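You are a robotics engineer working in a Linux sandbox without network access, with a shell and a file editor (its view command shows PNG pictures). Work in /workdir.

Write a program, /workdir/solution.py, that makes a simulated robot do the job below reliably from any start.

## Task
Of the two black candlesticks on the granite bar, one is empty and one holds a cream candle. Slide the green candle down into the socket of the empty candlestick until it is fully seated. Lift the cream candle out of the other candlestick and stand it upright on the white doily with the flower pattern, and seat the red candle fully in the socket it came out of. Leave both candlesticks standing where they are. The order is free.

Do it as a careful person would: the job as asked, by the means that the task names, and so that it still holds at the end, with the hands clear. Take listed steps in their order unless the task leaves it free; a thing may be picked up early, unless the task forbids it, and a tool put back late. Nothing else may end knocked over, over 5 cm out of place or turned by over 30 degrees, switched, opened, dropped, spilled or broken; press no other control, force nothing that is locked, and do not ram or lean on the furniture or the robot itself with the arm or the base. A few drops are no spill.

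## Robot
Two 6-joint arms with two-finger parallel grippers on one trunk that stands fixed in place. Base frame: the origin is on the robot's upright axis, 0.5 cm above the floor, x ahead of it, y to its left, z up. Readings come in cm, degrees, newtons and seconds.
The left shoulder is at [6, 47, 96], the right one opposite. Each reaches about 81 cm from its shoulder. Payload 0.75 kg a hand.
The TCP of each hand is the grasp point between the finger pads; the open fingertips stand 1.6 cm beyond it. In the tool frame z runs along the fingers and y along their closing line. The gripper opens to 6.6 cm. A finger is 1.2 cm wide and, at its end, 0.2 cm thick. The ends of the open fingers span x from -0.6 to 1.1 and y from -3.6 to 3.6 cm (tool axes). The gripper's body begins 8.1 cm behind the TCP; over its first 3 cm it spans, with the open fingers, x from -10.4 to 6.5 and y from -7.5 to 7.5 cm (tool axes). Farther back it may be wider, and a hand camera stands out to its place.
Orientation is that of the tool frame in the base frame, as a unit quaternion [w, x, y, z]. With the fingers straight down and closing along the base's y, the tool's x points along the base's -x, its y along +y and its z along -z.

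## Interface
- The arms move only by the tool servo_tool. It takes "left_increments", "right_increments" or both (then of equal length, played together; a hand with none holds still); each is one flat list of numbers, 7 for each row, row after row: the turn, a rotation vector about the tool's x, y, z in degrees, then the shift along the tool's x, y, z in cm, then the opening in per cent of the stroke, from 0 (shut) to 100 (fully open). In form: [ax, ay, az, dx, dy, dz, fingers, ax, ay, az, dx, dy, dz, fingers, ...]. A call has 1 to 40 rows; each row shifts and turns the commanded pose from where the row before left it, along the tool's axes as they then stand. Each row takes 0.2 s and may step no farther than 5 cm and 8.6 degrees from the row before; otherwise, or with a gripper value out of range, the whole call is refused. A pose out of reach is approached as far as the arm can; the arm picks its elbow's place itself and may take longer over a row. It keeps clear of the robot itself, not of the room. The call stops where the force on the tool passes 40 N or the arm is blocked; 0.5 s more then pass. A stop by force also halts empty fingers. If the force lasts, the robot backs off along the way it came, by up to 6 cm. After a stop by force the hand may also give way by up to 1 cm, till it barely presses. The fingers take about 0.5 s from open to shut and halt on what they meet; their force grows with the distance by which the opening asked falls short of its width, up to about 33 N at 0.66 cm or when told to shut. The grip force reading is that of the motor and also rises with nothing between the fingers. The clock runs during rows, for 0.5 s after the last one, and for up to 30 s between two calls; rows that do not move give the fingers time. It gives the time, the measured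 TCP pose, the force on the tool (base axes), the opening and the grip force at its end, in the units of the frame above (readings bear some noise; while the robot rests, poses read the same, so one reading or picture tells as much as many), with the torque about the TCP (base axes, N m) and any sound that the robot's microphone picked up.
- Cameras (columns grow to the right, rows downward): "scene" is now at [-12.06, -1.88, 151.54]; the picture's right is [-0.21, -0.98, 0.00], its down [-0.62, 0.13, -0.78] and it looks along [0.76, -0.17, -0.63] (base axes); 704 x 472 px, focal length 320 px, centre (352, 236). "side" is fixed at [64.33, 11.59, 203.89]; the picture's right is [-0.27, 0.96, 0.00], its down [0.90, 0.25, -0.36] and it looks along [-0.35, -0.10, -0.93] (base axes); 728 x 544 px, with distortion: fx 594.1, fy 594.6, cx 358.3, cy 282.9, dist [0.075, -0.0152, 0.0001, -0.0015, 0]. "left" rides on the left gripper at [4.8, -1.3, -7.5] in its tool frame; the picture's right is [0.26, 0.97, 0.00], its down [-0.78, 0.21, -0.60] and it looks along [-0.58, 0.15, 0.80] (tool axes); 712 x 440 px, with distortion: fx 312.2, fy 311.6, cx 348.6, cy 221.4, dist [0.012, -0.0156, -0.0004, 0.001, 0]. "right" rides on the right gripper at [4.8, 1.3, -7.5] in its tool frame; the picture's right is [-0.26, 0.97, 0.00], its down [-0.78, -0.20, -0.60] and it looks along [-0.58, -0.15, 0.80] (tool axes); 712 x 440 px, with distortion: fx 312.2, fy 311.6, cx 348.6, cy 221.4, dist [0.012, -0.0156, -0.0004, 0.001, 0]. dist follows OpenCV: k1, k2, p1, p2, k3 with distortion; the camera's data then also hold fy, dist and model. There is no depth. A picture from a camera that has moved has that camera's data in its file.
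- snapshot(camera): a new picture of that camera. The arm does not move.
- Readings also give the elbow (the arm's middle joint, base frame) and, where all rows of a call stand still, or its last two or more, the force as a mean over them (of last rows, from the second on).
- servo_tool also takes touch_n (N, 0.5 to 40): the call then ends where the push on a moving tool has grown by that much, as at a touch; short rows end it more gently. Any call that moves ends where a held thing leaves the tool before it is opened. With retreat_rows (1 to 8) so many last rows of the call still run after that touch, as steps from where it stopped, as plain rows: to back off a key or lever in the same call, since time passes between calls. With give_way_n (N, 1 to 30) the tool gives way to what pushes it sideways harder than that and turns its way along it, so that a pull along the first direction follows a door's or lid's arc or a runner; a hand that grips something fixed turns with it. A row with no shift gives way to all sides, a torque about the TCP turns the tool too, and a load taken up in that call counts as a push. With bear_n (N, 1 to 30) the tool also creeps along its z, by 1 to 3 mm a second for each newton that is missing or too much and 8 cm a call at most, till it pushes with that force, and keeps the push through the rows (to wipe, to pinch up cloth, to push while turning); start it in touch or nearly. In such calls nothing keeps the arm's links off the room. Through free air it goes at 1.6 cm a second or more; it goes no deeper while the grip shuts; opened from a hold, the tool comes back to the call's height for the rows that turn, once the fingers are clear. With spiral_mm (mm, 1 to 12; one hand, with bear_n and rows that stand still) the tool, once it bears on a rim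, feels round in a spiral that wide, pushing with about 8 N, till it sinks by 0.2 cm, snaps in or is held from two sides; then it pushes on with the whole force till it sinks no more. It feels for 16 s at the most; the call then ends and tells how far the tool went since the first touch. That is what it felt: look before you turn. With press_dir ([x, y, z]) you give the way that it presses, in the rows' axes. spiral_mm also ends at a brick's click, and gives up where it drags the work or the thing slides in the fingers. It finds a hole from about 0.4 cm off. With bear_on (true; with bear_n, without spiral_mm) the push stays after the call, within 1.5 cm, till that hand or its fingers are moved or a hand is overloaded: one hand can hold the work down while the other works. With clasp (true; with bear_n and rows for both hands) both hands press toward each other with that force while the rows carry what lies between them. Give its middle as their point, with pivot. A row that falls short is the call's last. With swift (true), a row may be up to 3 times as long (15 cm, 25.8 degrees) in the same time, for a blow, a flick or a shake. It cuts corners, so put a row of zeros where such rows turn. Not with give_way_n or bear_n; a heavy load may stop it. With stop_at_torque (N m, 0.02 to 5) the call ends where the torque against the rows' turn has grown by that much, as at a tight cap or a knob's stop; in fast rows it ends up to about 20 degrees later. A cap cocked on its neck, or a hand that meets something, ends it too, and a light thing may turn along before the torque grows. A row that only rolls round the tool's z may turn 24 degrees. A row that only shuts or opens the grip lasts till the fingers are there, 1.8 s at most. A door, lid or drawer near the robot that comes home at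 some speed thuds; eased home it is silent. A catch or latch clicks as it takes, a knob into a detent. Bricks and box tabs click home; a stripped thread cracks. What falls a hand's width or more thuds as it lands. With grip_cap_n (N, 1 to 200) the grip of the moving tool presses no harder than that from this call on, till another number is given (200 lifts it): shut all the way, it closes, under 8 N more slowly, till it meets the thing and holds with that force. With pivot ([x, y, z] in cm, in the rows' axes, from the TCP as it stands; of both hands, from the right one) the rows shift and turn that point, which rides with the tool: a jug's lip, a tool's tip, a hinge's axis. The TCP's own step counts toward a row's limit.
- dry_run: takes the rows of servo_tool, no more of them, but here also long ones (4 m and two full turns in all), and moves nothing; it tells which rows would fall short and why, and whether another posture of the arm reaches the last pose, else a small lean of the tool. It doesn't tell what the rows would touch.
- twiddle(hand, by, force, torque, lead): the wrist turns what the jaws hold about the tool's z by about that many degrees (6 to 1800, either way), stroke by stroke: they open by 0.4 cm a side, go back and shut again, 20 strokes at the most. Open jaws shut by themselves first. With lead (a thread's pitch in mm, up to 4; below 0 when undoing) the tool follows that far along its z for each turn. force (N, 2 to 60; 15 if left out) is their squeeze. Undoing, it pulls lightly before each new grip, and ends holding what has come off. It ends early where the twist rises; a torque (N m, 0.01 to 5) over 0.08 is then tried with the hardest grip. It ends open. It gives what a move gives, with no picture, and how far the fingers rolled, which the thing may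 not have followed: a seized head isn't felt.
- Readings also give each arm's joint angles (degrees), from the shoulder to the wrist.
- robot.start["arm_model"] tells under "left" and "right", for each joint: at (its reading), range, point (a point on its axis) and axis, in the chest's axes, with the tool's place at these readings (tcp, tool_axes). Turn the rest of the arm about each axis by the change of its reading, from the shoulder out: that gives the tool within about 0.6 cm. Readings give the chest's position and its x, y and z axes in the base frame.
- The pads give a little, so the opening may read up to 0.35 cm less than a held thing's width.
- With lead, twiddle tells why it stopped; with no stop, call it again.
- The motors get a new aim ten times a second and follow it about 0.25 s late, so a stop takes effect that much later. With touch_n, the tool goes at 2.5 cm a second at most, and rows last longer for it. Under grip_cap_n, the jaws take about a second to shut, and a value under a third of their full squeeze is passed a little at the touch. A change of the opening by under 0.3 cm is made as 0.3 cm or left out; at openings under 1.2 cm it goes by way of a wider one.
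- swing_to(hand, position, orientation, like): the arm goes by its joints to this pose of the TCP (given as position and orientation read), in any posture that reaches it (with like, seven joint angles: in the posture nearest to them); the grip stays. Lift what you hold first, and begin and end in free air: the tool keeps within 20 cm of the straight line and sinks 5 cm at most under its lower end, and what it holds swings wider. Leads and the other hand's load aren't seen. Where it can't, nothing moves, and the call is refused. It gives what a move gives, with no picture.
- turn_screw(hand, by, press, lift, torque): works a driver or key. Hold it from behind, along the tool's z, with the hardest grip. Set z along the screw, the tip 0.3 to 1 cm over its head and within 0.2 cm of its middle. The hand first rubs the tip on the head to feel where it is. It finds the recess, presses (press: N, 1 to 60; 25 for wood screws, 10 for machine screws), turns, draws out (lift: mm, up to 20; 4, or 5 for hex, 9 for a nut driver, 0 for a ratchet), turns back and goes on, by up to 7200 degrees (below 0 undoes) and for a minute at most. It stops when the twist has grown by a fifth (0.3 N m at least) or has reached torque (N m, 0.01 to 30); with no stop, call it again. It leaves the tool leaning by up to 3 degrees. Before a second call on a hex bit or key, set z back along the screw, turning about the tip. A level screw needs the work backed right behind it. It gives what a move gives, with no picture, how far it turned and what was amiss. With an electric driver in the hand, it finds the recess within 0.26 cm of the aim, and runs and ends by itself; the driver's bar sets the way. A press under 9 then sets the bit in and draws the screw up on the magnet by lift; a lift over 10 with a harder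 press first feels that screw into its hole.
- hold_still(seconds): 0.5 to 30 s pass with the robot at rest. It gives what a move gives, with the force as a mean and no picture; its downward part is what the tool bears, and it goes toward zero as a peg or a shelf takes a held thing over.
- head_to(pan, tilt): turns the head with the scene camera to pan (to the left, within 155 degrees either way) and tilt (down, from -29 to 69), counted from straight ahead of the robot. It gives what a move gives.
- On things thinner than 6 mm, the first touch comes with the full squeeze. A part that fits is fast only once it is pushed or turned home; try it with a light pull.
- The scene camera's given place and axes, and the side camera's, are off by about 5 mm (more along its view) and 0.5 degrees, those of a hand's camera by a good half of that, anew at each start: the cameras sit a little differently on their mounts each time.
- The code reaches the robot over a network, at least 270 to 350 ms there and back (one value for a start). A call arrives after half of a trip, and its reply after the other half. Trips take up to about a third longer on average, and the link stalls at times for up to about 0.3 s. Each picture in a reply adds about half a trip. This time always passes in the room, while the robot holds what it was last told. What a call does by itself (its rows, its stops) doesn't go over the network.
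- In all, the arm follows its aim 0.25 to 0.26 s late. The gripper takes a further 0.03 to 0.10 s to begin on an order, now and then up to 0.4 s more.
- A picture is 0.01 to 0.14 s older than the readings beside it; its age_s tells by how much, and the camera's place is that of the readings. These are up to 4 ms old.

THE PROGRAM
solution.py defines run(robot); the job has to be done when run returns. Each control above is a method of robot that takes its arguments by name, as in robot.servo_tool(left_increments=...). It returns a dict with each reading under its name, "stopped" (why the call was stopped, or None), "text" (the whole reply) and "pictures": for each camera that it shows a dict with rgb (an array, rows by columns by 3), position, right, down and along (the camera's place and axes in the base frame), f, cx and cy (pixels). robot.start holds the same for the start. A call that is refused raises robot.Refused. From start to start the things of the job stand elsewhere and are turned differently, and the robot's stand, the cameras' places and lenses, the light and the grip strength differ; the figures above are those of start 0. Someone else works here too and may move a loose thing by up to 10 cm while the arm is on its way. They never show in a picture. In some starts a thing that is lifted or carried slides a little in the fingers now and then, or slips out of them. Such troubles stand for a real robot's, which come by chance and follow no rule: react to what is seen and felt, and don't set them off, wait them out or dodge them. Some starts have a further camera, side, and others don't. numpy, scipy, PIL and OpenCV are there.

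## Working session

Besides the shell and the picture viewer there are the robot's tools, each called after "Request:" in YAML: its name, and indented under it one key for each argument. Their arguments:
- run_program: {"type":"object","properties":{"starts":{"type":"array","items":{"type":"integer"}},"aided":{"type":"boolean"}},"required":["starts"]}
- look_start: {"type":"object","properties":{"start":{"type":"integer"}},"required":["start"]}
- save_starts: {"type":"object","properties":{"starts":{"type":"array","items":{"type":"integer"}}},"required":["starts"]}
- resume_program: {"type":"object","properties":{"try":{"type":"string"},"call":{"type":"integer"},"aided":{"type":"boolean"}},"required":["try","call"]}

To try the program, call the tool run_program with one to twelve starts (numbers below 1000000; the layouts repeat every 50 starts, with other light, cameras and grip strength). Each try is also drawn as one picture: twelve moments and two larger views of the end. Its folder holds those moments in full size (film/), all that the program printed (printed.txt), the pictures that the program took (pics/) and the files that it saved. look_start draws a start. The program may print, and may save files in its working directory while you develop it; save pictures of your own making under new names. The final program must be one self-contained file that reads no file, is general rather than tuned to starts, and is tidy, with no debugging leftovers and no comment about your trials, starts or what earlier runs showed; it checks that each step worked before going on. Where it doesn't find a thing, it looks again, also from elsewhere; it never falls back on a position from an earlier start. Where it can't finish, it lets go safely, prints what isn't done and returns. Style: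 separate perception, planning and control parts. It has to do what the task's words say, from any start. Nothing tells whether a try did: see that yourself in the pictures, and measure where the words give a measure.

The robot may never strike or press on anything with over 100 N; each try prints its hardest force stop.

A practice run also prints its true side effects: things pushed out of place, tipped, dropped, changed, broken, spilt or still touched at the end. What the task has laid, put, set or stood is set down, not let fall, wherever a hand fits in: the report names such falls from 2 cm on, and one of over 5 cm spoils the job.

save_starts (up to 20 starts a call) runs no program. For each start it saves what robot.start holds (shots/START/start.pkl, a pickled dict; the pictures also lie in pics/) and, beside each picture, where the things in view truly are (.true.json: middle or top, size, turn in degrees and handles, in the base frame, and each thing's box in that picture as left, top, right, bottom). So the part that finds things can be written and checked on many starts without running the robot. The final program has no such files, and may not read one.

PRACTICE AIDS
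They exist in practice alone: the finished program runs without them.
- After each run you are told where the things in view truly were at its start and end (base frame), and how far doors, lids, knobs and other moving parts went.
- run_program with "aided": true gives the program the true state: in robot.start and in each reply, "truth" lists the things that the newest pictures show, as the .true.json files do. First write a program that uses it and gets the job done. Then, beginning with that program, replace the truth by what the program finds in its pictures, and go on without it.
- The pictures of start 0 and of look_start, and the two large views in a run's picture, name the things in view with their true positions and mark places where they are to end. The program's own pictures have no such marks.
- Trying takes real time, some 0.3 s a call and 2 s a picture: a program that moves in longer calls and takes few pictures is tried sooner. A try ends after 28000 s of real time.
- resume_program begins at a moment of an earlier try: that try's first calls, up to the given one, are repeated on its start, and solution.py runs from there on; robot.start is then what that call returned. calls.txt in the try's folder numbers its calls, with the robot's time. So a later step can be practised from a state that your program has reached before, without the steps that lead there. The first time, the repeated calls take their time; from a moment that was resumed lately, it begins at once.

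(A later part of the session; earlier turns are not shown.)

Request:
run_program:
  starts: [101,301,51,47]
  aided: true

```text
start 101: the program ran to its end; ended at 199 s after 108 calls; force stops 0; side effects: none; picture: runs/032_start101/film.png
truly, at the start (base frame, cm): votive candle middle [56.0, -41.3, 88.9], turned 79.0 degrees; candlestick socket top [69.3, -30.6, 111.3], turned -41.0 degrees; votive candle middle [45.6, -44.7, 114.1], turned -84.0 degrees; lace doily middle [60.1, -67.9, 86.2], its own corners [[42.5, -50.9, 86.2], [49.2, -88.4, 86.3], [76.8, -84.4, 86.2], [70.1, -46.9, 86.2]], 100% lying open; votive candle middle [48.2, -59.5, 89.0], turned -84.0 degrees; candlestick socket top [45.6, -44.7, 111.3], turned -84.0 degrees; candlestick middle [45.6, -44.7, 99.5], turned -84.0 degrees
truly, at the end (base frame, cm): votive candle middle [69.2, -30.6, 114.1], turned 174.0 degrees; candlestick socket top [69.3, -30.6, 111.3], turned -41.0 degrees; votive candle middle [60.6, -68.6, 89.0], turned -86.0 degrees; lace doily middle [60.1, -67.9, 86.2], its own corners [[42.5, -50.9, 86.2], [49.2, -88.4, 86.3], [76.8, -84.4, 86.2], [70.1, -46.9, 86.2]], 100% lying open; votive candle middle [45.6, -44.6, 114.1], turned -90.0 degrees; candlestick socket top [45.6, -44.7, 111.3], turned -84.0 degrees; candlestick middle [45.6, -44.7, 99.5], turned -84.0 degrees; village magnet middle [29.8, -100.3, 130.9], turned -174.0 degrees; village magnet middle [31.2, -100.3, 121.7], turned -174.0 degrees; village magnet middle [23.2, -101.1, 126.5], turned -174.0 degrees; village magnet middle [31.9, -100.1, 137.5], turned -174.0 degrees; village magnet middle [22.2, -101.3, 133.6], turned -174.0 degrees; souvenir magnet middle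 [22.1, -101.3, 116.9], turned -174.0 degrees
[59] Setback: the green candle catches on the socket's rim
[108] Done: the green and red candles are seated and the cream one stands on the doily.
[108] end t=198 cpu=23

start 301: the program ran to its end; ended at 189 s after 104 calls; force stops 0; side effects: none; picture: runs/032_start301/film.png
truly, at the start (base frame, cm): votive candle middle [56.0, -41.3, 89.1], turned 79.0 degrees; candlestick socket top [69.3, -30.6, 111.5], turned -41.0 degrees; votive candle middle [45.6, -44.7, 114.3], turned -84.0 degrees; lace doily middle [60.1, -67.9, 86.4], its own corners [[42.5, -50.9, 86.5], [49.2, -88.4, 86.5], [76.8, -84.4, 86.5], [70.1, -46.9, 86.5]], 100% lying open; votive candle middle [48.2, -59.5, 89.2], turned -84.0 degrees; candlestick socket top [45.6, -44.7, 111.5], turned -84.0 degrees; candlestick middle [45.6, -44.7, 99.7], turned -84.0 degrees
truly, at the end (base frame, cm): votive candle middle [69.2, -30.6, 114.3], turned 180.0 degrees; candlestick socket top [69.3, -30.6, 111.5], turned -41.0 degrees; votive candle middle [58.7, -68.1, 89.2], turned -83.0 degrees; lace doily middle [60.1, -67.9, 86.4], its own corners [[42.5, -50.9, 86.5], [49.2, -88.4, 86.5], [76.8, -84.4, 86.5], [70.1, -46.9, 86.5]], 100% lying open; votive candle middle [45.5, -44.7, 114.3], turned -89.0 degrees; candlestick socket top [45.6, -44.7, 111.5], turned -84.0 degrees; candlestick middle [45.6, -44.7, 99.7], turned -84.0 degrees; village magnet middle [31.2, -100.3, 121.9], turned -174.0 degrees; village magnet middle [29.8, -100.3, 131.1], turned -174.0 degrees; village magnet middle [23.2, -101.1, 126.7], turned -174.0 degrees; village magnet middle [31.9, -100.1, 137.7], turned -174.0 degrees; village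 magnet middle [22.2, -101.3, 133.8], turned -174.0 degrees; souvenir magnet middle [22.1, -101.3, 117.2], turned -174.0 degrees
[104] Done: the green and red candles are seated and the cream one stands on the doily.
[104] end t=188 cpu=22

start 51: the program ran to its end; ended at 219 s after 114 calls; force stops 0; side effects: none; picture: runs/032_start51/film.png
truly, at the start (base frame, cm): votive candle middle [50.0, -13.0, 89.6], turned 124.0 degrees; candlestick socket top [51.8, 4.1, 112.0], turned 4.0 degrees; votive candle middle [45.0, -22.7, 114.8], turned -39.0 degrees; lace doily middle [71.7, -28.8, 86.9], its own corners [[47.2, -29.3, 86.9], [78.5, -51.1, 87.0], [95.2, -28.7, 86.9], [63.9, -6.9, 86.9]], 100% lying open; votive candle middle [57.3, -31.3, 89.6], turned -39.0 degrees; candlestick socket top [45.0, -22.7, 112.0], turned -39.0 degrees; candlestick middle [45.0, -22.7, 100.1], turned -39.0 degrees
truly, at the end (base frame, cm): votive candle middle [51.9, 4.2, 114.8], turned 100.0 degrees; candlestick socket top [51.8, 4.1, 112.0], turned 4.0 degrees; votive candle middle [74.1, -34.9, 89.6], turned -42.0 degrees; lace doily middle [71.7, -28.8, 86.9], its own corners [[47.2, -29.3, 86.9], [78.5, -51.1, 87.0], [95.2, -28.7, 86.9], [63.9, -6.9, 86.9]], 100% lying open; votive candle middle [44.9, -22.7, 114.8], turned -63.0 degrees; candlestick socket top [45.0, -22.7, 112.0], turned -39.0 degrees; candlestick middle [45.0, -22.7, 100.1], turned -39.0 degrees
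[38] Setback: the green candle isn't as planned for
[114] Done: the green and red candles are seated and the cream one stands on the doily.
[114] end t=218 cpu=26

start 47: the program ran to its end; ended at 196 s after 105 calls; force stops 0; side effects: none; picture: runs/032_start47/film.png
truly, at the start (base frame, cm): votive candle middle [30.9, 4.4, 90.2], turned -173.0 degrees; candlestick socket top [40.4, 8.8, 112.6], turned -131.0 degrees; votive candle middle [37.4, -9.2, 115.4], turned -47.0 degrees; lace doily middle [62.9, -19.2, 87.5], its own corners [[38.6, -16.1, 87.5], [66.4, -42.2, 87.6], [86.2, -22.5, 87.5], [58.3, 3.6, 87.5]], 100% lying open; votive candle middle [48.3, -19.6, 90.2], turned -47.0 degrees; candlestick socket top [37.4, -9.2, 112.6], turned -47.0 degrees; candlestick middle [37.4, -9.2, 100.7], turned -47.0 degrees; freezer door middle [43.4, -81.0, 139.1], turned to 0.0 degrees (shut 0.0, open 110.0); candlestick middle [40.4, 8.8, 100.7], turned -131.0 degrees; lid middle [73.2, -42.8, 121.3], turned -87.0 degrees
truly, at the end (base frame, cm): votive candle middle [40.3, 8.9, 115.4], turned 140.0 degrees; candlestick socket top [40.4, 8.8, 112.6], turned -131.0 degrees; votive candle middle [63.1, -19.6, 90.2], turned -29.0 degrees; lace doily middle [62.9, -19.2, 87.5], its own corners [[38.6, -16.1, 87.5], [66.4, -42.2, 87.6], [86.2, -22.5, 87.5], [58.3, 3.6, 87.5]], 100% lying open; votive candle middle [37.3, -9.3, 115.4], turned -52.0 degrees; candlestick socket top [37.4, -9.2, 112.6], turned -47.0 degrees; village magnet middle [59.0, -62.5, 122.9], turned -137.0 degrees; village magnet middle [57.9, -63.3, 132.1], turned -137.0 degrees; village magnet middle [59.5, -61.8, 138.7], turned -137.0 degrees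; candlestick middle [37.4, -9.2, 100.7], turned -47.0 degrees; candlestick middle [40.4, 8.8, 100.7], turned -131.0 degrees; flower magnet middle [57.6, -63.7, 146.5], turned -137.0 degrees
truly, parts that move: freezer door turns from 0 (shut) to 110 (open) degrees: 0 at the start, 0 to 0 on the way, 0 at the end
[105] Done: the green and red candles are seated and the cream one stands on the doily.
[105] end t=194 cpu=24
```

```bash
cd /workdir && ls && cat dev/build.sh && wc -l src/* && cat src/a_head.py src/d_control.py
```

```text
dev
old
pics
runs
shots
solution.py
src
start0
cd /workdir; cat src/a_head.py src/b1_view.py src/b2_world.py src/c_plan.py src/d_control.py > solution.py
if [ "$1" != final ]; then cat src/z_dev.py >> solution.py; echo "NOSIDE, INJECT = ${1:-0}, ${2:-0}" >> solution.py; fi
python3 -c "import solution"; rm -rf __pycache__; wc -l solution.py
  183 src/a_head.py
  256 src/b1_view.py
  430 src/b2_world.py
  259 src/c_plan.py
  384 src/d_control.py
  111 src/z_dev.py
 1623 total
"""Seats a green and a red candle in two candlesticks and stands a cream one on a doily.

Lengths are in cm, angles in radians unless named otherwise. A thing's frame has its origin
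in the middle of its foot and z along its axis.
"""
from dataclasses import dataclass
from functools import cached_property, partial
from itertools import takewhile

import cv2
import numpy as np
from scipy.spatial.transform import Rotation

UP = np.array([0.0, 0.0, 1.0])
CANDLE_R, CANDLE_H = 2.68, 5.42
MIDDLE = CANDLE_H / 2 * UP
STICK_R, RING_R, SOCKET_R, SEAT_H, RIM_H = 4.46, 3.36, 2.98, 25.14, 26.53
DOILY_HALF = np.array([19.1, 14.0])
BAR_END_R, BAR_HALF_WIDTH = 24.5, 21.0
SIDES = ("left", "right")
CANDLES = ("cream", "green", "red")
STICKS = ("first candlestick", "second candlestick")


# ------------------------------------------------------------------ geometry

def unit(v):
    return v / np.maximum(np.linalg.norm(v, axis=-1, keepdims=True), 1e-12)


def ramp(value, zero, one):
    return np.clip((value - zero) / (one - zero), 0, 1)


def rotation(vector):
    return Rotation.from_rotvec(vector).as_matrix()


def rotation_vector(matrix):
    return Rotation.from_matrix(matrix).as_rotvec()


def turn_between(a, b):
    """The rotation vector of the smallest turn from direction a to direction b."""
    cross = np.cross(a, b)
    return unit(cross) * np.arctan2(np.linalg.norm(cross), a @ b)


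@dataclass
class Pose:
    """A frame: its origin and its axes as columns."""
    p: np.ndarray
    R: np.ndarray

    @staticmethod
    def upright(x, y, z):
        return Pose(np.array([x, y, z], float), np.eye(3))

    def __matmul__(self, other):
        return Pose(self.p + self.R @ other.p, self.R @ other.R)

    def inverse(self):
        return Pose(-self.R.T @ self.p, self.R.T)

    def apply(self, points):
        return points @ self.R.T + self.p

    def shifted(self, shift):
        return Pose(self.p + shift, self.R)

    def twisted(self, twist, pivot):
        """Turned by twist[3:] about a pivot and shifted by twist[:3]."""
        turn = rotation(twist[3:])
        return Pose(pivot + turn @ (self.p - pivot) + twist[:3], turn @ self.R)

    def twist_to(self, other, pivot):
        turn = other.R @ self.R.T
        return np.r_[other.p - pivot - turn @ (self.p - pivot), rotation_vector(turn)]


def in_steps(poses, cm, degrees):
    """Poses along the straight ways between the given ones, at most that far apart."""
    steps = poses[:1]
    for before, after in zip(poses, poses[1:]):
        twist = before.twist_to(after, before.p)
        count = 1 + int(max(np.linalg.norm(twist[:3]) / cm, np.degrees(np.linalg.norm(twist[3:])) / degrees))
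        steps += [before.twisted(twist * (k + 1) / count, before.p) for k in range(count)]
    return steps


END_OVER_END = Pose(CANDLE_H * UP, np.diag([1.0, -1.0, -1.0]))


def tool_axes(heading, pitch, roll=0.0):
    """Tool axes with the fingers along a heading and pitched down, their closing line rolled off the level."""
    heading, pitch, roll = (angle[..., None] for angle in np.broadcast_arrays(heading, pitch, roll))
    ahead = np.cos(heading) * [1, 0, 0] + np.sin(heading) * [0, 1, 0]
    y = np.cos(roll) * np.cross(UP, ahead) + np.sin(roll) * UP
    z = np.cos(pitch) * ahead - np.sin(pitch) * np.cross(ahead, y)
    return np.stack([np.cross(y, z), y, z], -1)


def bearing(R):
    """The heading, the pitch and the roll of tool axes."""
    return (np.arctan2(-R[..., 0, 1], R[..., 1, 1]), np.arctan2(-R[..., 2, 2], -R[..., 2, 0]),
            np.arcsin(np.clip(R[..., 2, 1], -1, 1)))


def level_directions(step, end=360):
    return [rotation(np.radians(degrees) * UP)[:, 0] for degrees in range(0, end, step)]


def at_rest(place, axis, in_socket=False):
    """The stable pose nearest to an axis of a candle with its middle over a place. A socket holds it at any lean."""
    if abs(axis[2]) > (0.97 if in_socket else 0.7):
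        return Pose.upright(*place) if axis[2] > 0 else Pose.upright(*place) @ END_OVER_END
    R = tool_axes(np.arctan2(axis[1], axis[0]), -np.arcsin(axis[2]) * in_socket)
    return Pose(place + (CANDLE_R + 0.8 * in_socket) * UP - R @ MIDDLE, R)


def resting_axes(in_socket):
    """Samples of the ways a fallen candle can point, its two ends taken as alike."""
    if in_socket:
        return [UP, *(unit(way + rise * UP) for rise in (0.2, 0.7, 2.2) for way in level_directions(30))]
    return [UP, *level_directions(30, 180)]


class Linkage:
    """One arm's kinematics, elbow up, and its bulk as spheres."""

    def __init__(self, side, start):
        model = start["arm_model"][side]
        points = np.array(model["point"])
        self.shoulder = points[1] + start["chest position"]
        self.upper = np.linalg.norm(points[3] - points[1])
        self.fore = np.linalg.norm(points[5] - points[3])
        self.hand = np.linalg.norm(model["tcp"] - points[5])
        self.inward = -1.0 if side == "left" else 1.0
        half = [(0.25, 3.2, 1.0, 0.75), (0.2, 3.5, -0.6, 1.0), (0.2, 3.8, -2.6, 1.6), (0.4, 4.3, -5.2, 2.3),
                (1.0, 5.1, -7.8, 2.4), (-1.5, 5.1, -8.0, 2.4), (1.5, 2.2, -10.0, 2.8), (-2.0, 2.2, -10.0, 2.8)]
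        middle = [(4.9, 1.3 * self.inward, -8.2, 1.8), (-5.5, 0, -11.5, 2.6), (-8.2, 0, -10.8, 3.2),
                  (0, 0, -13.5, 4.0), (-1.5, 0, -17.0, 4.5), (0, 0, -20.0, 4.2)]
        spheres = np.array(half + [(x, -y, z, r) for x, y, z, r in half] + middle)
        self.hand_centres = spheres[:, :3]
        self.fore_shares, self.upper_shares = np.linspace(0.15, 1, 6), np.linspace(0.2, 0.6, 3)
        self.radii = np.r_[spheres[:, 3], np.linspace(4.0, 5.5, 6), np.full(3, 3.0)]

    def solve(self, p, R):
        """Joint angles, wrist and elbow for arrays of tool poses."""
        wrist = p - self.hand * R[..., 2]
        w = wrist - self.shoulder
        swing = np.arctan2(w[..., 1], w[..., 0])
        span = np.linalg.norm(w, axis=-1)
        lean = np.arctan2(np.hypot(w[..., 0], w[..., 1]), w[..., 2])

        def corner(near, far):
            return np.arccos(np.clip((near ** 2 + span ** 2 - far ** 2) / (2 * near * span), -1, 1))

        upper, fore = lean - corner(self.upper, self.fore), lean + corner(self.fore, self.upper)
        frame = tool_axes(swing, fore - np.pi / 2)
        M = np.swapaxes(frame, -1, -2) @ R
        joints = np.stack([swing, upper, fore - upper, np.arctan2(M[..., 1, 2], M[..., 0, 2]),
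                           np.arccos(np.clip(M[..., 2, 2], -1, 1)), np.arctan2(M[..., 2, 1], -M[..., 2, 0])], -1)
        return joints, wrist, wrist - self.fore * frame[..., 2]

    def joints(self, pose):
        return self.solve(pose.p, pose.R)[0]

    def pose(self, q):
        frame = tool_axes(q[0], q[1] + q[2] - np.pi / 2)
        R = frame @ Rotation.from_euler("ZYZ", q[3:]).as_matrix()
        elbow = self.shoulder + self.upper * tool_axes(q[0], q[1] - np.pi / 2)[:, 2]
        return Pose(elbow + self.fore * frame[:, 2] + self.hand * R[:, 2], R)

    def bulk(self, p, R):
        """Centres of the spheres that hold the hand, the forearm and the upper arm."""
        _, wrist, elbow = self.solve(p, R)
        hand = p[..., None, :] + self.hand_centres @ np.swapaxes(R, -1, -2)
        fore = wrist[..., None, :] + self.fore_shares[:, None] * (elbow - wrist)[..., None, :]
        upper = elbow[..., None, :] + self.upper_shares[:, None] * (self.shoulder - elbow)[..., None, :]
        return np.concatenate([hand, fore, upper], -2)


# -------------------------------------------------------------------- control

class Setback(Exception):
    """A step didn't go as planned."""


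def tool_reading(reply, side):
    w, x, y, z = reply[side + "_orientation"]
    return Pose(np.array(reply[side + "_position"], float), Rotation.from_quat([x, y, z, w]).as_matrix())


class Arm:
    """Moves one hand to true poses. Each joint's command leads it by the slack that friction leaves."""

    def __init__(self, robot, world, side):
        self.robot, self.world, self.side, self.link = robot, world, side, world.links[side]
        self.command = tool_reading(robot.start, side)
        self.bias, self.ways = np.zeros(6), np.zeros(6)
        self.fingers = 100.0
        self.note(robot.start)

    @property
    def pose(self):
        return self.world.pose(self.side)

    @property
    def holding(self):
        return self.fingers == 0 and self.world.openings[self.side] > 4.0

    def note(self, reply):
        for side, link in self.world.links.items():
            self.world.note_arm(side, link.joints(tool_reading(reply, side)), reply[side + "_grip_width"])

    def send(self, aims):
        held, steps = self.holding, in_steps([self.command, *aims], 4.5, 8.0)
        for first in range(0, len(steps) - 1, 40):
            batch = steps[first:first + 41]
            changes = [before.inverse() @ after for before, after in zip(batch, batch[1:])]
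            rows = [[*np.degrees(rotation_vector(change.R)), *change.p, self.fingers] for change in changes]
            reply = self.robot.servo_tool(**{self.side + "_increments": np.ravel(rows).tolist()})
            self.note(reply)
            self.command = batch[-1]
            if reply["stopped"]:
                self.command = tool_reading(reply, self.side)
                self.bias -= self.lead(self.pose)
                raise Setback(reply["stopped"])
        if held and self.fingers == 0 and not self.holding:
            raise Setback("the candle left the fingers")

    def lead(self, pose):
        reach = np.linalg.norm((pose.p - self.link.shoulder)[:2])
        slack = np.array([0.06, 0.021 * reach, 0.38, 0.2, 0.13, 0.1])
        return self.bias + np.radians(self.ways * slack - [0, 0.021 * reach, 0, 0, 0, 0])

    def aim(self, before, joints):
        """The command that takes the true joints from one set of angles on to another."""
        self.ways = np.where(abs(joints - before) > np.radians(0.04), np.sign(joints - before), self.ways)
        offsets = self.world.x[self.world.slots[self.side]]
        return self.link.pose(joints - offsets + self.lead(self.link.pose(joints)))

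    def move(self, poses, cm=2.0):
        """Goes through poses by straight lines, cm a row, and learns from what it falls short."""
        joints = [self.link.joints(step) for step in in_steps([self.pose, *poses], cm, 2.5 * cm)]
        aims = [self.aim(before, after) for before, after in zip(joints, joints[1:])]
        self.send(aims + aims[-1:])
        self.bias += 0.7 * np.clip(joints[-1] - self.link.joints(self.pose), -0.03, 0.03)

    def nudge(self, turns, rows=1):
        """Turns the joints on from their present command, so that its errors carry over unchanged."""
        joints, lead = self.link.joints(self.pose), self.lead(self.pose)
        self.aim(joints, joints + turns)
        command = self.link.joints(self.command) + self.lead(self.pose) - lead
        self.send([self.link.pose(command + turns * min(k / rows, 1)) for k in range(1, rows + 2)])

    def trim(self, point, shift):
        """Shifts a point of the tool a little on the level, by the joints that have little friction."""
        joints, easy = self.link.joints(self.pose), np.eye(6)[[0, 3, 4]]
        levers = [(self.link.pose(joints + 1e-3 * turn).apply(point) - self.pose.apply(point)) / 1e-3 for turn in easy]
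        rows = np.vstack([np.transpose(levers) * [[1], [1], [0.2]], 2.0 * np.eye(3)])
        self.nudge(np.linalg.lstsq(rows, np.r_[shift * [1, 1, 0.2], 0, 0, 0], rcond=None)[0] @ easy)

    def sink(self, cm):
        self.nudge(self.link.joints(self.pose.shifted(-cm * UP)) - self.link.joints(self.pose), 1 + int(cm / 0.25))

    def bring(self, place, within):
        """Brings the tool slowly to a place without turning it, and corrects what is left."""
        for _ in range(7):
            shift = place - self.pose.p
            if abs(shift[2]) > 0.3 or np.linalg.norm(shift[:2]) > 0.5:
                self.move([self.pose.shifted(shift)], 0.6)
            elif np.linalg.norm(shift[:2]) > within:
                self.trim(np.zeros(3), shift)
            else:
                return
        if np.linalg.norm(place - self.pose.p) > 0.7:
            raise Setback("the hand doesn't get to its place")

    def touch_down(self, most):
        """Sinks in short steps until the hand stops following, then takes the push off again."""
        start = self.pose.p[2]
        for depth in np.arange(0.4, most + 0.4, 0.4):
            eased = self.command
            self.sink(0.4)
            if self.pose.p[2] > start - depth + 0.3:
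                self.send([eased])
                return
        raise Setback("nothing bears the candle")

    def grip(self, shut):
        self.fingers = 0.0 if shut else 100.0
        self.send([self.command] * 3)


class Job:
    """Carries out the steps and checks each of them."""
    SLANTS = np.radians([46, 46, 38, 46, 54, 46, 34, 50, 42, 46])

    def __init__(self, robot):
        self.robot = robot
        self.world = World({side: Linkage(side, robot.start) for side in SIDES})
        self.arms = {side: Arm(robot, self.world, side) for side in SIDES}
        self.room_cameras = [camera for camera in ("scene", "side") if camera in robot.start["pictures"]]
        self.targets = {}

    def shoot(self, *cameras):
        return [self.world.shot(camera, self.robot.snapshot(camera=camera)["pictures"][camera]) for camera in cameras]

    def look(self, *cameras, need=()):
        """Updates the world from new pictures, which have to show the things named in need."""
        seen = self.world.track(self.shoot(*cameras), need)
        for name in need:
            if name not in seen:
                if self.world.parent(name) not in SIDES:
                    self.world.lose(name)
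                raise Setback(f"{name}: not seen where it should be")
        return seen

    def near_arms(self):
        """The arms whose hands are near the work, the nearer first. A hand that is far from it is left alone."""
        spans = {side: np.linalg.norm((arm.pose.p - self.world.centre())[:2]) for side, arm in self.arms.items()}
        return [self.arms[side] for side in sorted(SIDES, key=spans.get) if spans[side] < 66]

    def survey(self, names):
        """Finds those of the named things that are missing, from more and more viewpoints.

        The last viewpoint is far out, and safe only once the doily tells where the bottles and the fridge are.
        """
        world = self.world
        if world.missing(names):
            world.survey(self.shoot(*self.room_cameras))
        for k in range(3):
            for arm in self.near_arms():
                if world.missing(names) and not arm.holding and (k < 2 or "doily" in world):
                    self.make_way(arm.side)
                    self.attempt(self.travel, arm, vantages(world, arm.side)[k])
                    self.look_around(arm)

    def look_around(self, arm):
        shots = self.shoot(arm.side, *self.room_cameras)
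        self.world.track(shots)
        self.world.survey(shots)

    def travel(self, arm, end, short=0.0):
        """Goes by a clear way toward a pose, and halts short of it by that many cm."""
        risk, poses = Router(self.world, arm.side).route(arm.pose, end)
        if risk > TOO_RISKY:
            raise Setback(f"no clear way for the {arm.side} hand")
        if short:
            poses = list(takewhile(lambda pose: np.linalg.norm(pose.p - end.p) > short, in_steps(poses, 1.9, 4.9)))
        arm.move(poses)

    def make_way(self, side=None):
        """Parks the hands, but for one side's."""
        for arm in self.near_arms():
            rest = vantages(self.world, arm.side)[0]
            if arm.side != side and np.linalg.norm(arm.pose.p - rest.p) > 6:
                self.travel(arm, rest)

    def pick(self, colour, plan):
        world, arm = self.world, self.arms[plan.side]

        def grasp(back):
            pose = world.pose(colour)
            turn = turn_between(plan.source.R[:, 2], pose.R[:, 2])
            if np.linalg.norm(pose.p - plan.source.p) > 2.0 or np.linalg.norm(turn) > np.radians(25):
                raise Setback(f"the {colour} candle isn't as planned for")
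            R = rotation(turn) @ plan.take
            point = grip_point(pose, R)
            return Pose(point + needed_rise(world, world.parent(colour), point, R) * UP - back * R[:, 2], R)

        if np.linalg.norm(arm.pose.p - grasp(STAND_OFF).p) > 21:
            self.travel(arm, grasp(STAND_OFF), short=10)
            self.look(arm.side, "scene")
        self.travel(arm, grasp(STAND_OFF))
        self.look(arm.side, need=[colour])
        arm.move([grasp(4.5)], 1.0)
        self.look(arm.side, need=[colour])
        arm.bring(grasp(4.0).p, 0.2)
        arm.bring(grasp(-0.2).p, 0.3)
        self.look(arm.side)
        arm.bring(grasp(-0.2).p, 0.2)
        arm.grip(True)
        if not 4.0 < world.openings[arm.side] < 6.0:
            arm.grip(False)
            raise Setback(f"the fingers missed the {colour} candle")
        from_bar = world.parent(colour) == "bar"
        world.hold(colour, arm.side)
        start, width = arm.pose, world.openings[arm.side]
        for height in (0.7, 2.0, LIFT):
            arm.move([start.shifted(height * UP)], 0.5)
        is_firm = colour in self.look(arm.side) and abs(world.openings[arm.side] - width) < 0.3
        if from_bar and not is_firm:
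            arm.touch_down(LIFT + 1)
            arm.grip(False)
            raise Setback(f"the {colour} candle is slipping")

    def goal(self, plan):
        if plan.support not in STICKS:
            return plan.goal.p
        seat = self.world.pose(plan.support).apply(SEAT_H * UP)
        if np.linalg.norm(seat - plan.goal.p) > 2.0:
            raise Setback("the candlestick isn't where it was")
        return seat

    def offset(self, colour, plan):
        return self.world.pose(colour).p - self.goal(plan)

    def poise(self, colour, plan):
        """Sets the candle straight, just over its goal, and names what the hand's camera sees from there."""
        arm = self.arms[plan.side]
        arm.move([carrying_pose(self.world, colour, plan, self.goal(plan) + 3.0 * UP)], 0.5)
        arm.sink(max(self.offset(colour, plan)[2] - 2.3, 0.3))
        return self.look(arm.side, need=[colour])

    def carry(self, colour, plan):
        """Brings the candle over its goal, and tells whether it is seen in the fingers."""
        self.travel(self.arms[plan.side], carrying_pose(self.world, colour, plan, self.goal(plan) + LIFT * UP))
        return colour in self.look(plan.side, "scene")

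    def line_up(self, colour, plan):
        """Centres the candle over the socket while it sinks to just above the rim. Tells whether it is there."""
        arm = self.arms[plan.side]
        for _ in range(10):
            offset = self.offset(colour, plan)
            if np.linalg.norm(offset[:2]) > 0.7 or offset[2] < RIM_H - SEAT_H:
                break
            if np.linalg.norm(offset[:2]) > 0.11:
                arm.trim(self.world.relative(arm.side, colour).p, -offset * [1, 1, 0])
            elif offset[2] > 2.1:
                arm.sink(offset[2] - 1.8)
            else:
                self.look(arm.side, need=[colour])
                if np.linalg.norm(self.offset(colour, plan)[:2]) < 0.16:
                    break
        return np.linalg.norm(self.offset(colour, plan)[:2]) < 0.25

    def slide_in(self, colour, plan):
        """Slides the poised candle down to the socket's bottom, or poises it again. Tells whether it is seated."""
        arm = self.arms[plan.side]
        for _ in range(2):
            if self.line_up(colour, plan):
                arm.sink(max(self.offset(colour, plan)[2] - 0.7, 0.1))
                arm.touch_down(2.0)
                self.look(arm.side)
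                if is_seated(self.world, colour, plan.support):
                    return True
                print(f"Setback: the {colour} candle catches on the socket's rim")
            self.poise(colour, plan)
        return False

    def seat(self, colour, plan):
        """Seats the held candle. If the socket doesn't show under it, or is missed, it is viewed from the side."""
        arm, stick = self.arms[plan.side], plan.support
        in_view = bearing(plan.put)[1] > SHALLOW and self.carry(colour, plan) and stick in self.poise(colour, plan)
        if in_view and self.slide_in(colour, plan):
            return
        self.travel(arm, Router(self.world, arm.side).safest(socket_viewpoints(arm.link, self.goal(plan), plan.put)))
        self.look(arm.side, *self.room_cameras, need=[colour, stick])
        self.carry(colour, plan)
        self.poise(colour, plan)
        if not self.slide_in(colour, plan):
            raise Setback(f"the {colour} candle doesn't go into the socket")

    def put(self, colour, plan):
        world, arm = self.world, self.arms[plan.side]
        if plan.support in STICKS:
            self.seat(colour, plan)
        else:
            if self.carry(colour, plan):
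                self.poise(colour, plan)
                arm.sink(max(self.offset(colour, plan)[2] - 0.9, 0.1))
            arm.touch_down(self.offset(colour, plan)[2] + 2.0)
        arm.grip(False)
        world.rest(colour, plan.support, world.pose(colour).apply(MIDDLE), 0.5, plan.goal.R[:, 2])
        arm.move([arm.pose.shifted(-STAND_OFF * arm.pose.R[:, 2])], 0.8)
        self.look(arm.side, need=[colour])

    def transfer(self, colour, plan):
        self.make_way(plan.side)
        if self.world.parent(colour) != plan.side:
            self.pick(colour, plan)
        self.put(colour, plan)

    def attempt(self, step, *arguments):
        """Runs a step and tells whether it worked."""
        try:
            step(*arguments)
            return True
        except (Setback, self.robot.Refused) as setback:
            print("Setback:", setback)
            return False

    def recover(self):
        """Opens fingers that are shut on nothing, and looks for what they have lost."""
        for arm in self.arms.values():
            colour = self.world.load(arm.side)
            if colour and not arm.holding:
                self.world.lose(colour)
            if not arm.holding and (colour or arm.fingers == 0):
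                arm.grip(False)
                self.travel(arm, vantages(self.world, arm.side)[0])
                self.look_around(arm)

    def is_done(self, colour):
        if self.world.missing((colour, self.targets[colour])) or colour in self.world.fallen:
            return False
        if self.targets[colour] == "doily":
            return self.world.parent(colour) == "bar" and stands_on_doily(self.world, colour)
        return self.world.parent(colour) == self.targets[colour] and is_seated(self.world, colour, self.targets[colour])

    def place(self, colour):
        """Brings a candle to its target. If that keeps failing, sets it down on the bar."""
        world, target = self.world, self.targets[colour]
        needed = (colour, *STICKS, "doily")
        for slant in self.SLANTS:
            self.attempt(self.survey, needed)
            if self.is_done(colour) or world.missing(needed) or world.load(target) not in (None, colour):
                break
            plan, was_held = plan_transfer(world, colour, target, slant), world.parent(colour) in SIDES
            if plan.cost > TOO_RISKY:
                print(f"For now there is no safe way to handle the {colour} candle.")
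                break
            if not self.attempt(self.transfer, colour, plan):
                self.attempt(self.recover)
                if was_held:
                    self.set_aside(colour)
        self.set_aside(colour)

    def set_aside(self, colour):
        for slant in self.SLANTS[:3]:
            if self.world.parent(colour) in SIDES:
                if not self.attempt(self.transfer, colour, plan_transfer(self.world, colour, "bar", slant)):
                    self.attempt(self.recover)

    def inspect(self):
        """Takes the hands away and looks over the result."""
        self.make_way()
        shots = self.shoot(*(arm.side for arm in self.near_arms()), *self.room_cameras)
        seen = self.world.track(shots)
        self.world.find_bar_and_doily(shots)
        for colour in CANDLES:
            if colour in self.world and colour not in seen and self.world.tint_share(shots, colour) < 0.5:
                self.world.lose(colour)

    def run(self):
        world = self.world
        self.attempt(self.survey, world.missing())
        if world.missing(("cream", *STICKS, "doily")):
            print("Nothing is done. Not found:", ", ".join(world.missing()))
            return
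        full = world.parent("cream")
        self.targets = {"green": STICKS[1 - STICKS.index(full)], "cream": "doily", "red": full}
        for _ in range(3):
            for colour in CANDLES:
                self.place(colour)
            if self.attempt(self.inspect) and all(map(self.is_done, CANDLES)):
                print("Done: the green and red candles are seated and the cream one stands on the doily.")
                return
        undone = [f"the {colour} candle isn't in its place" for colour in CANDLES if not self.is_done(colour)]
        print("Not done:", "; ".join(undone) or "the hands aren't back at rest")


def run(robot):
    Job(robot).run()
```

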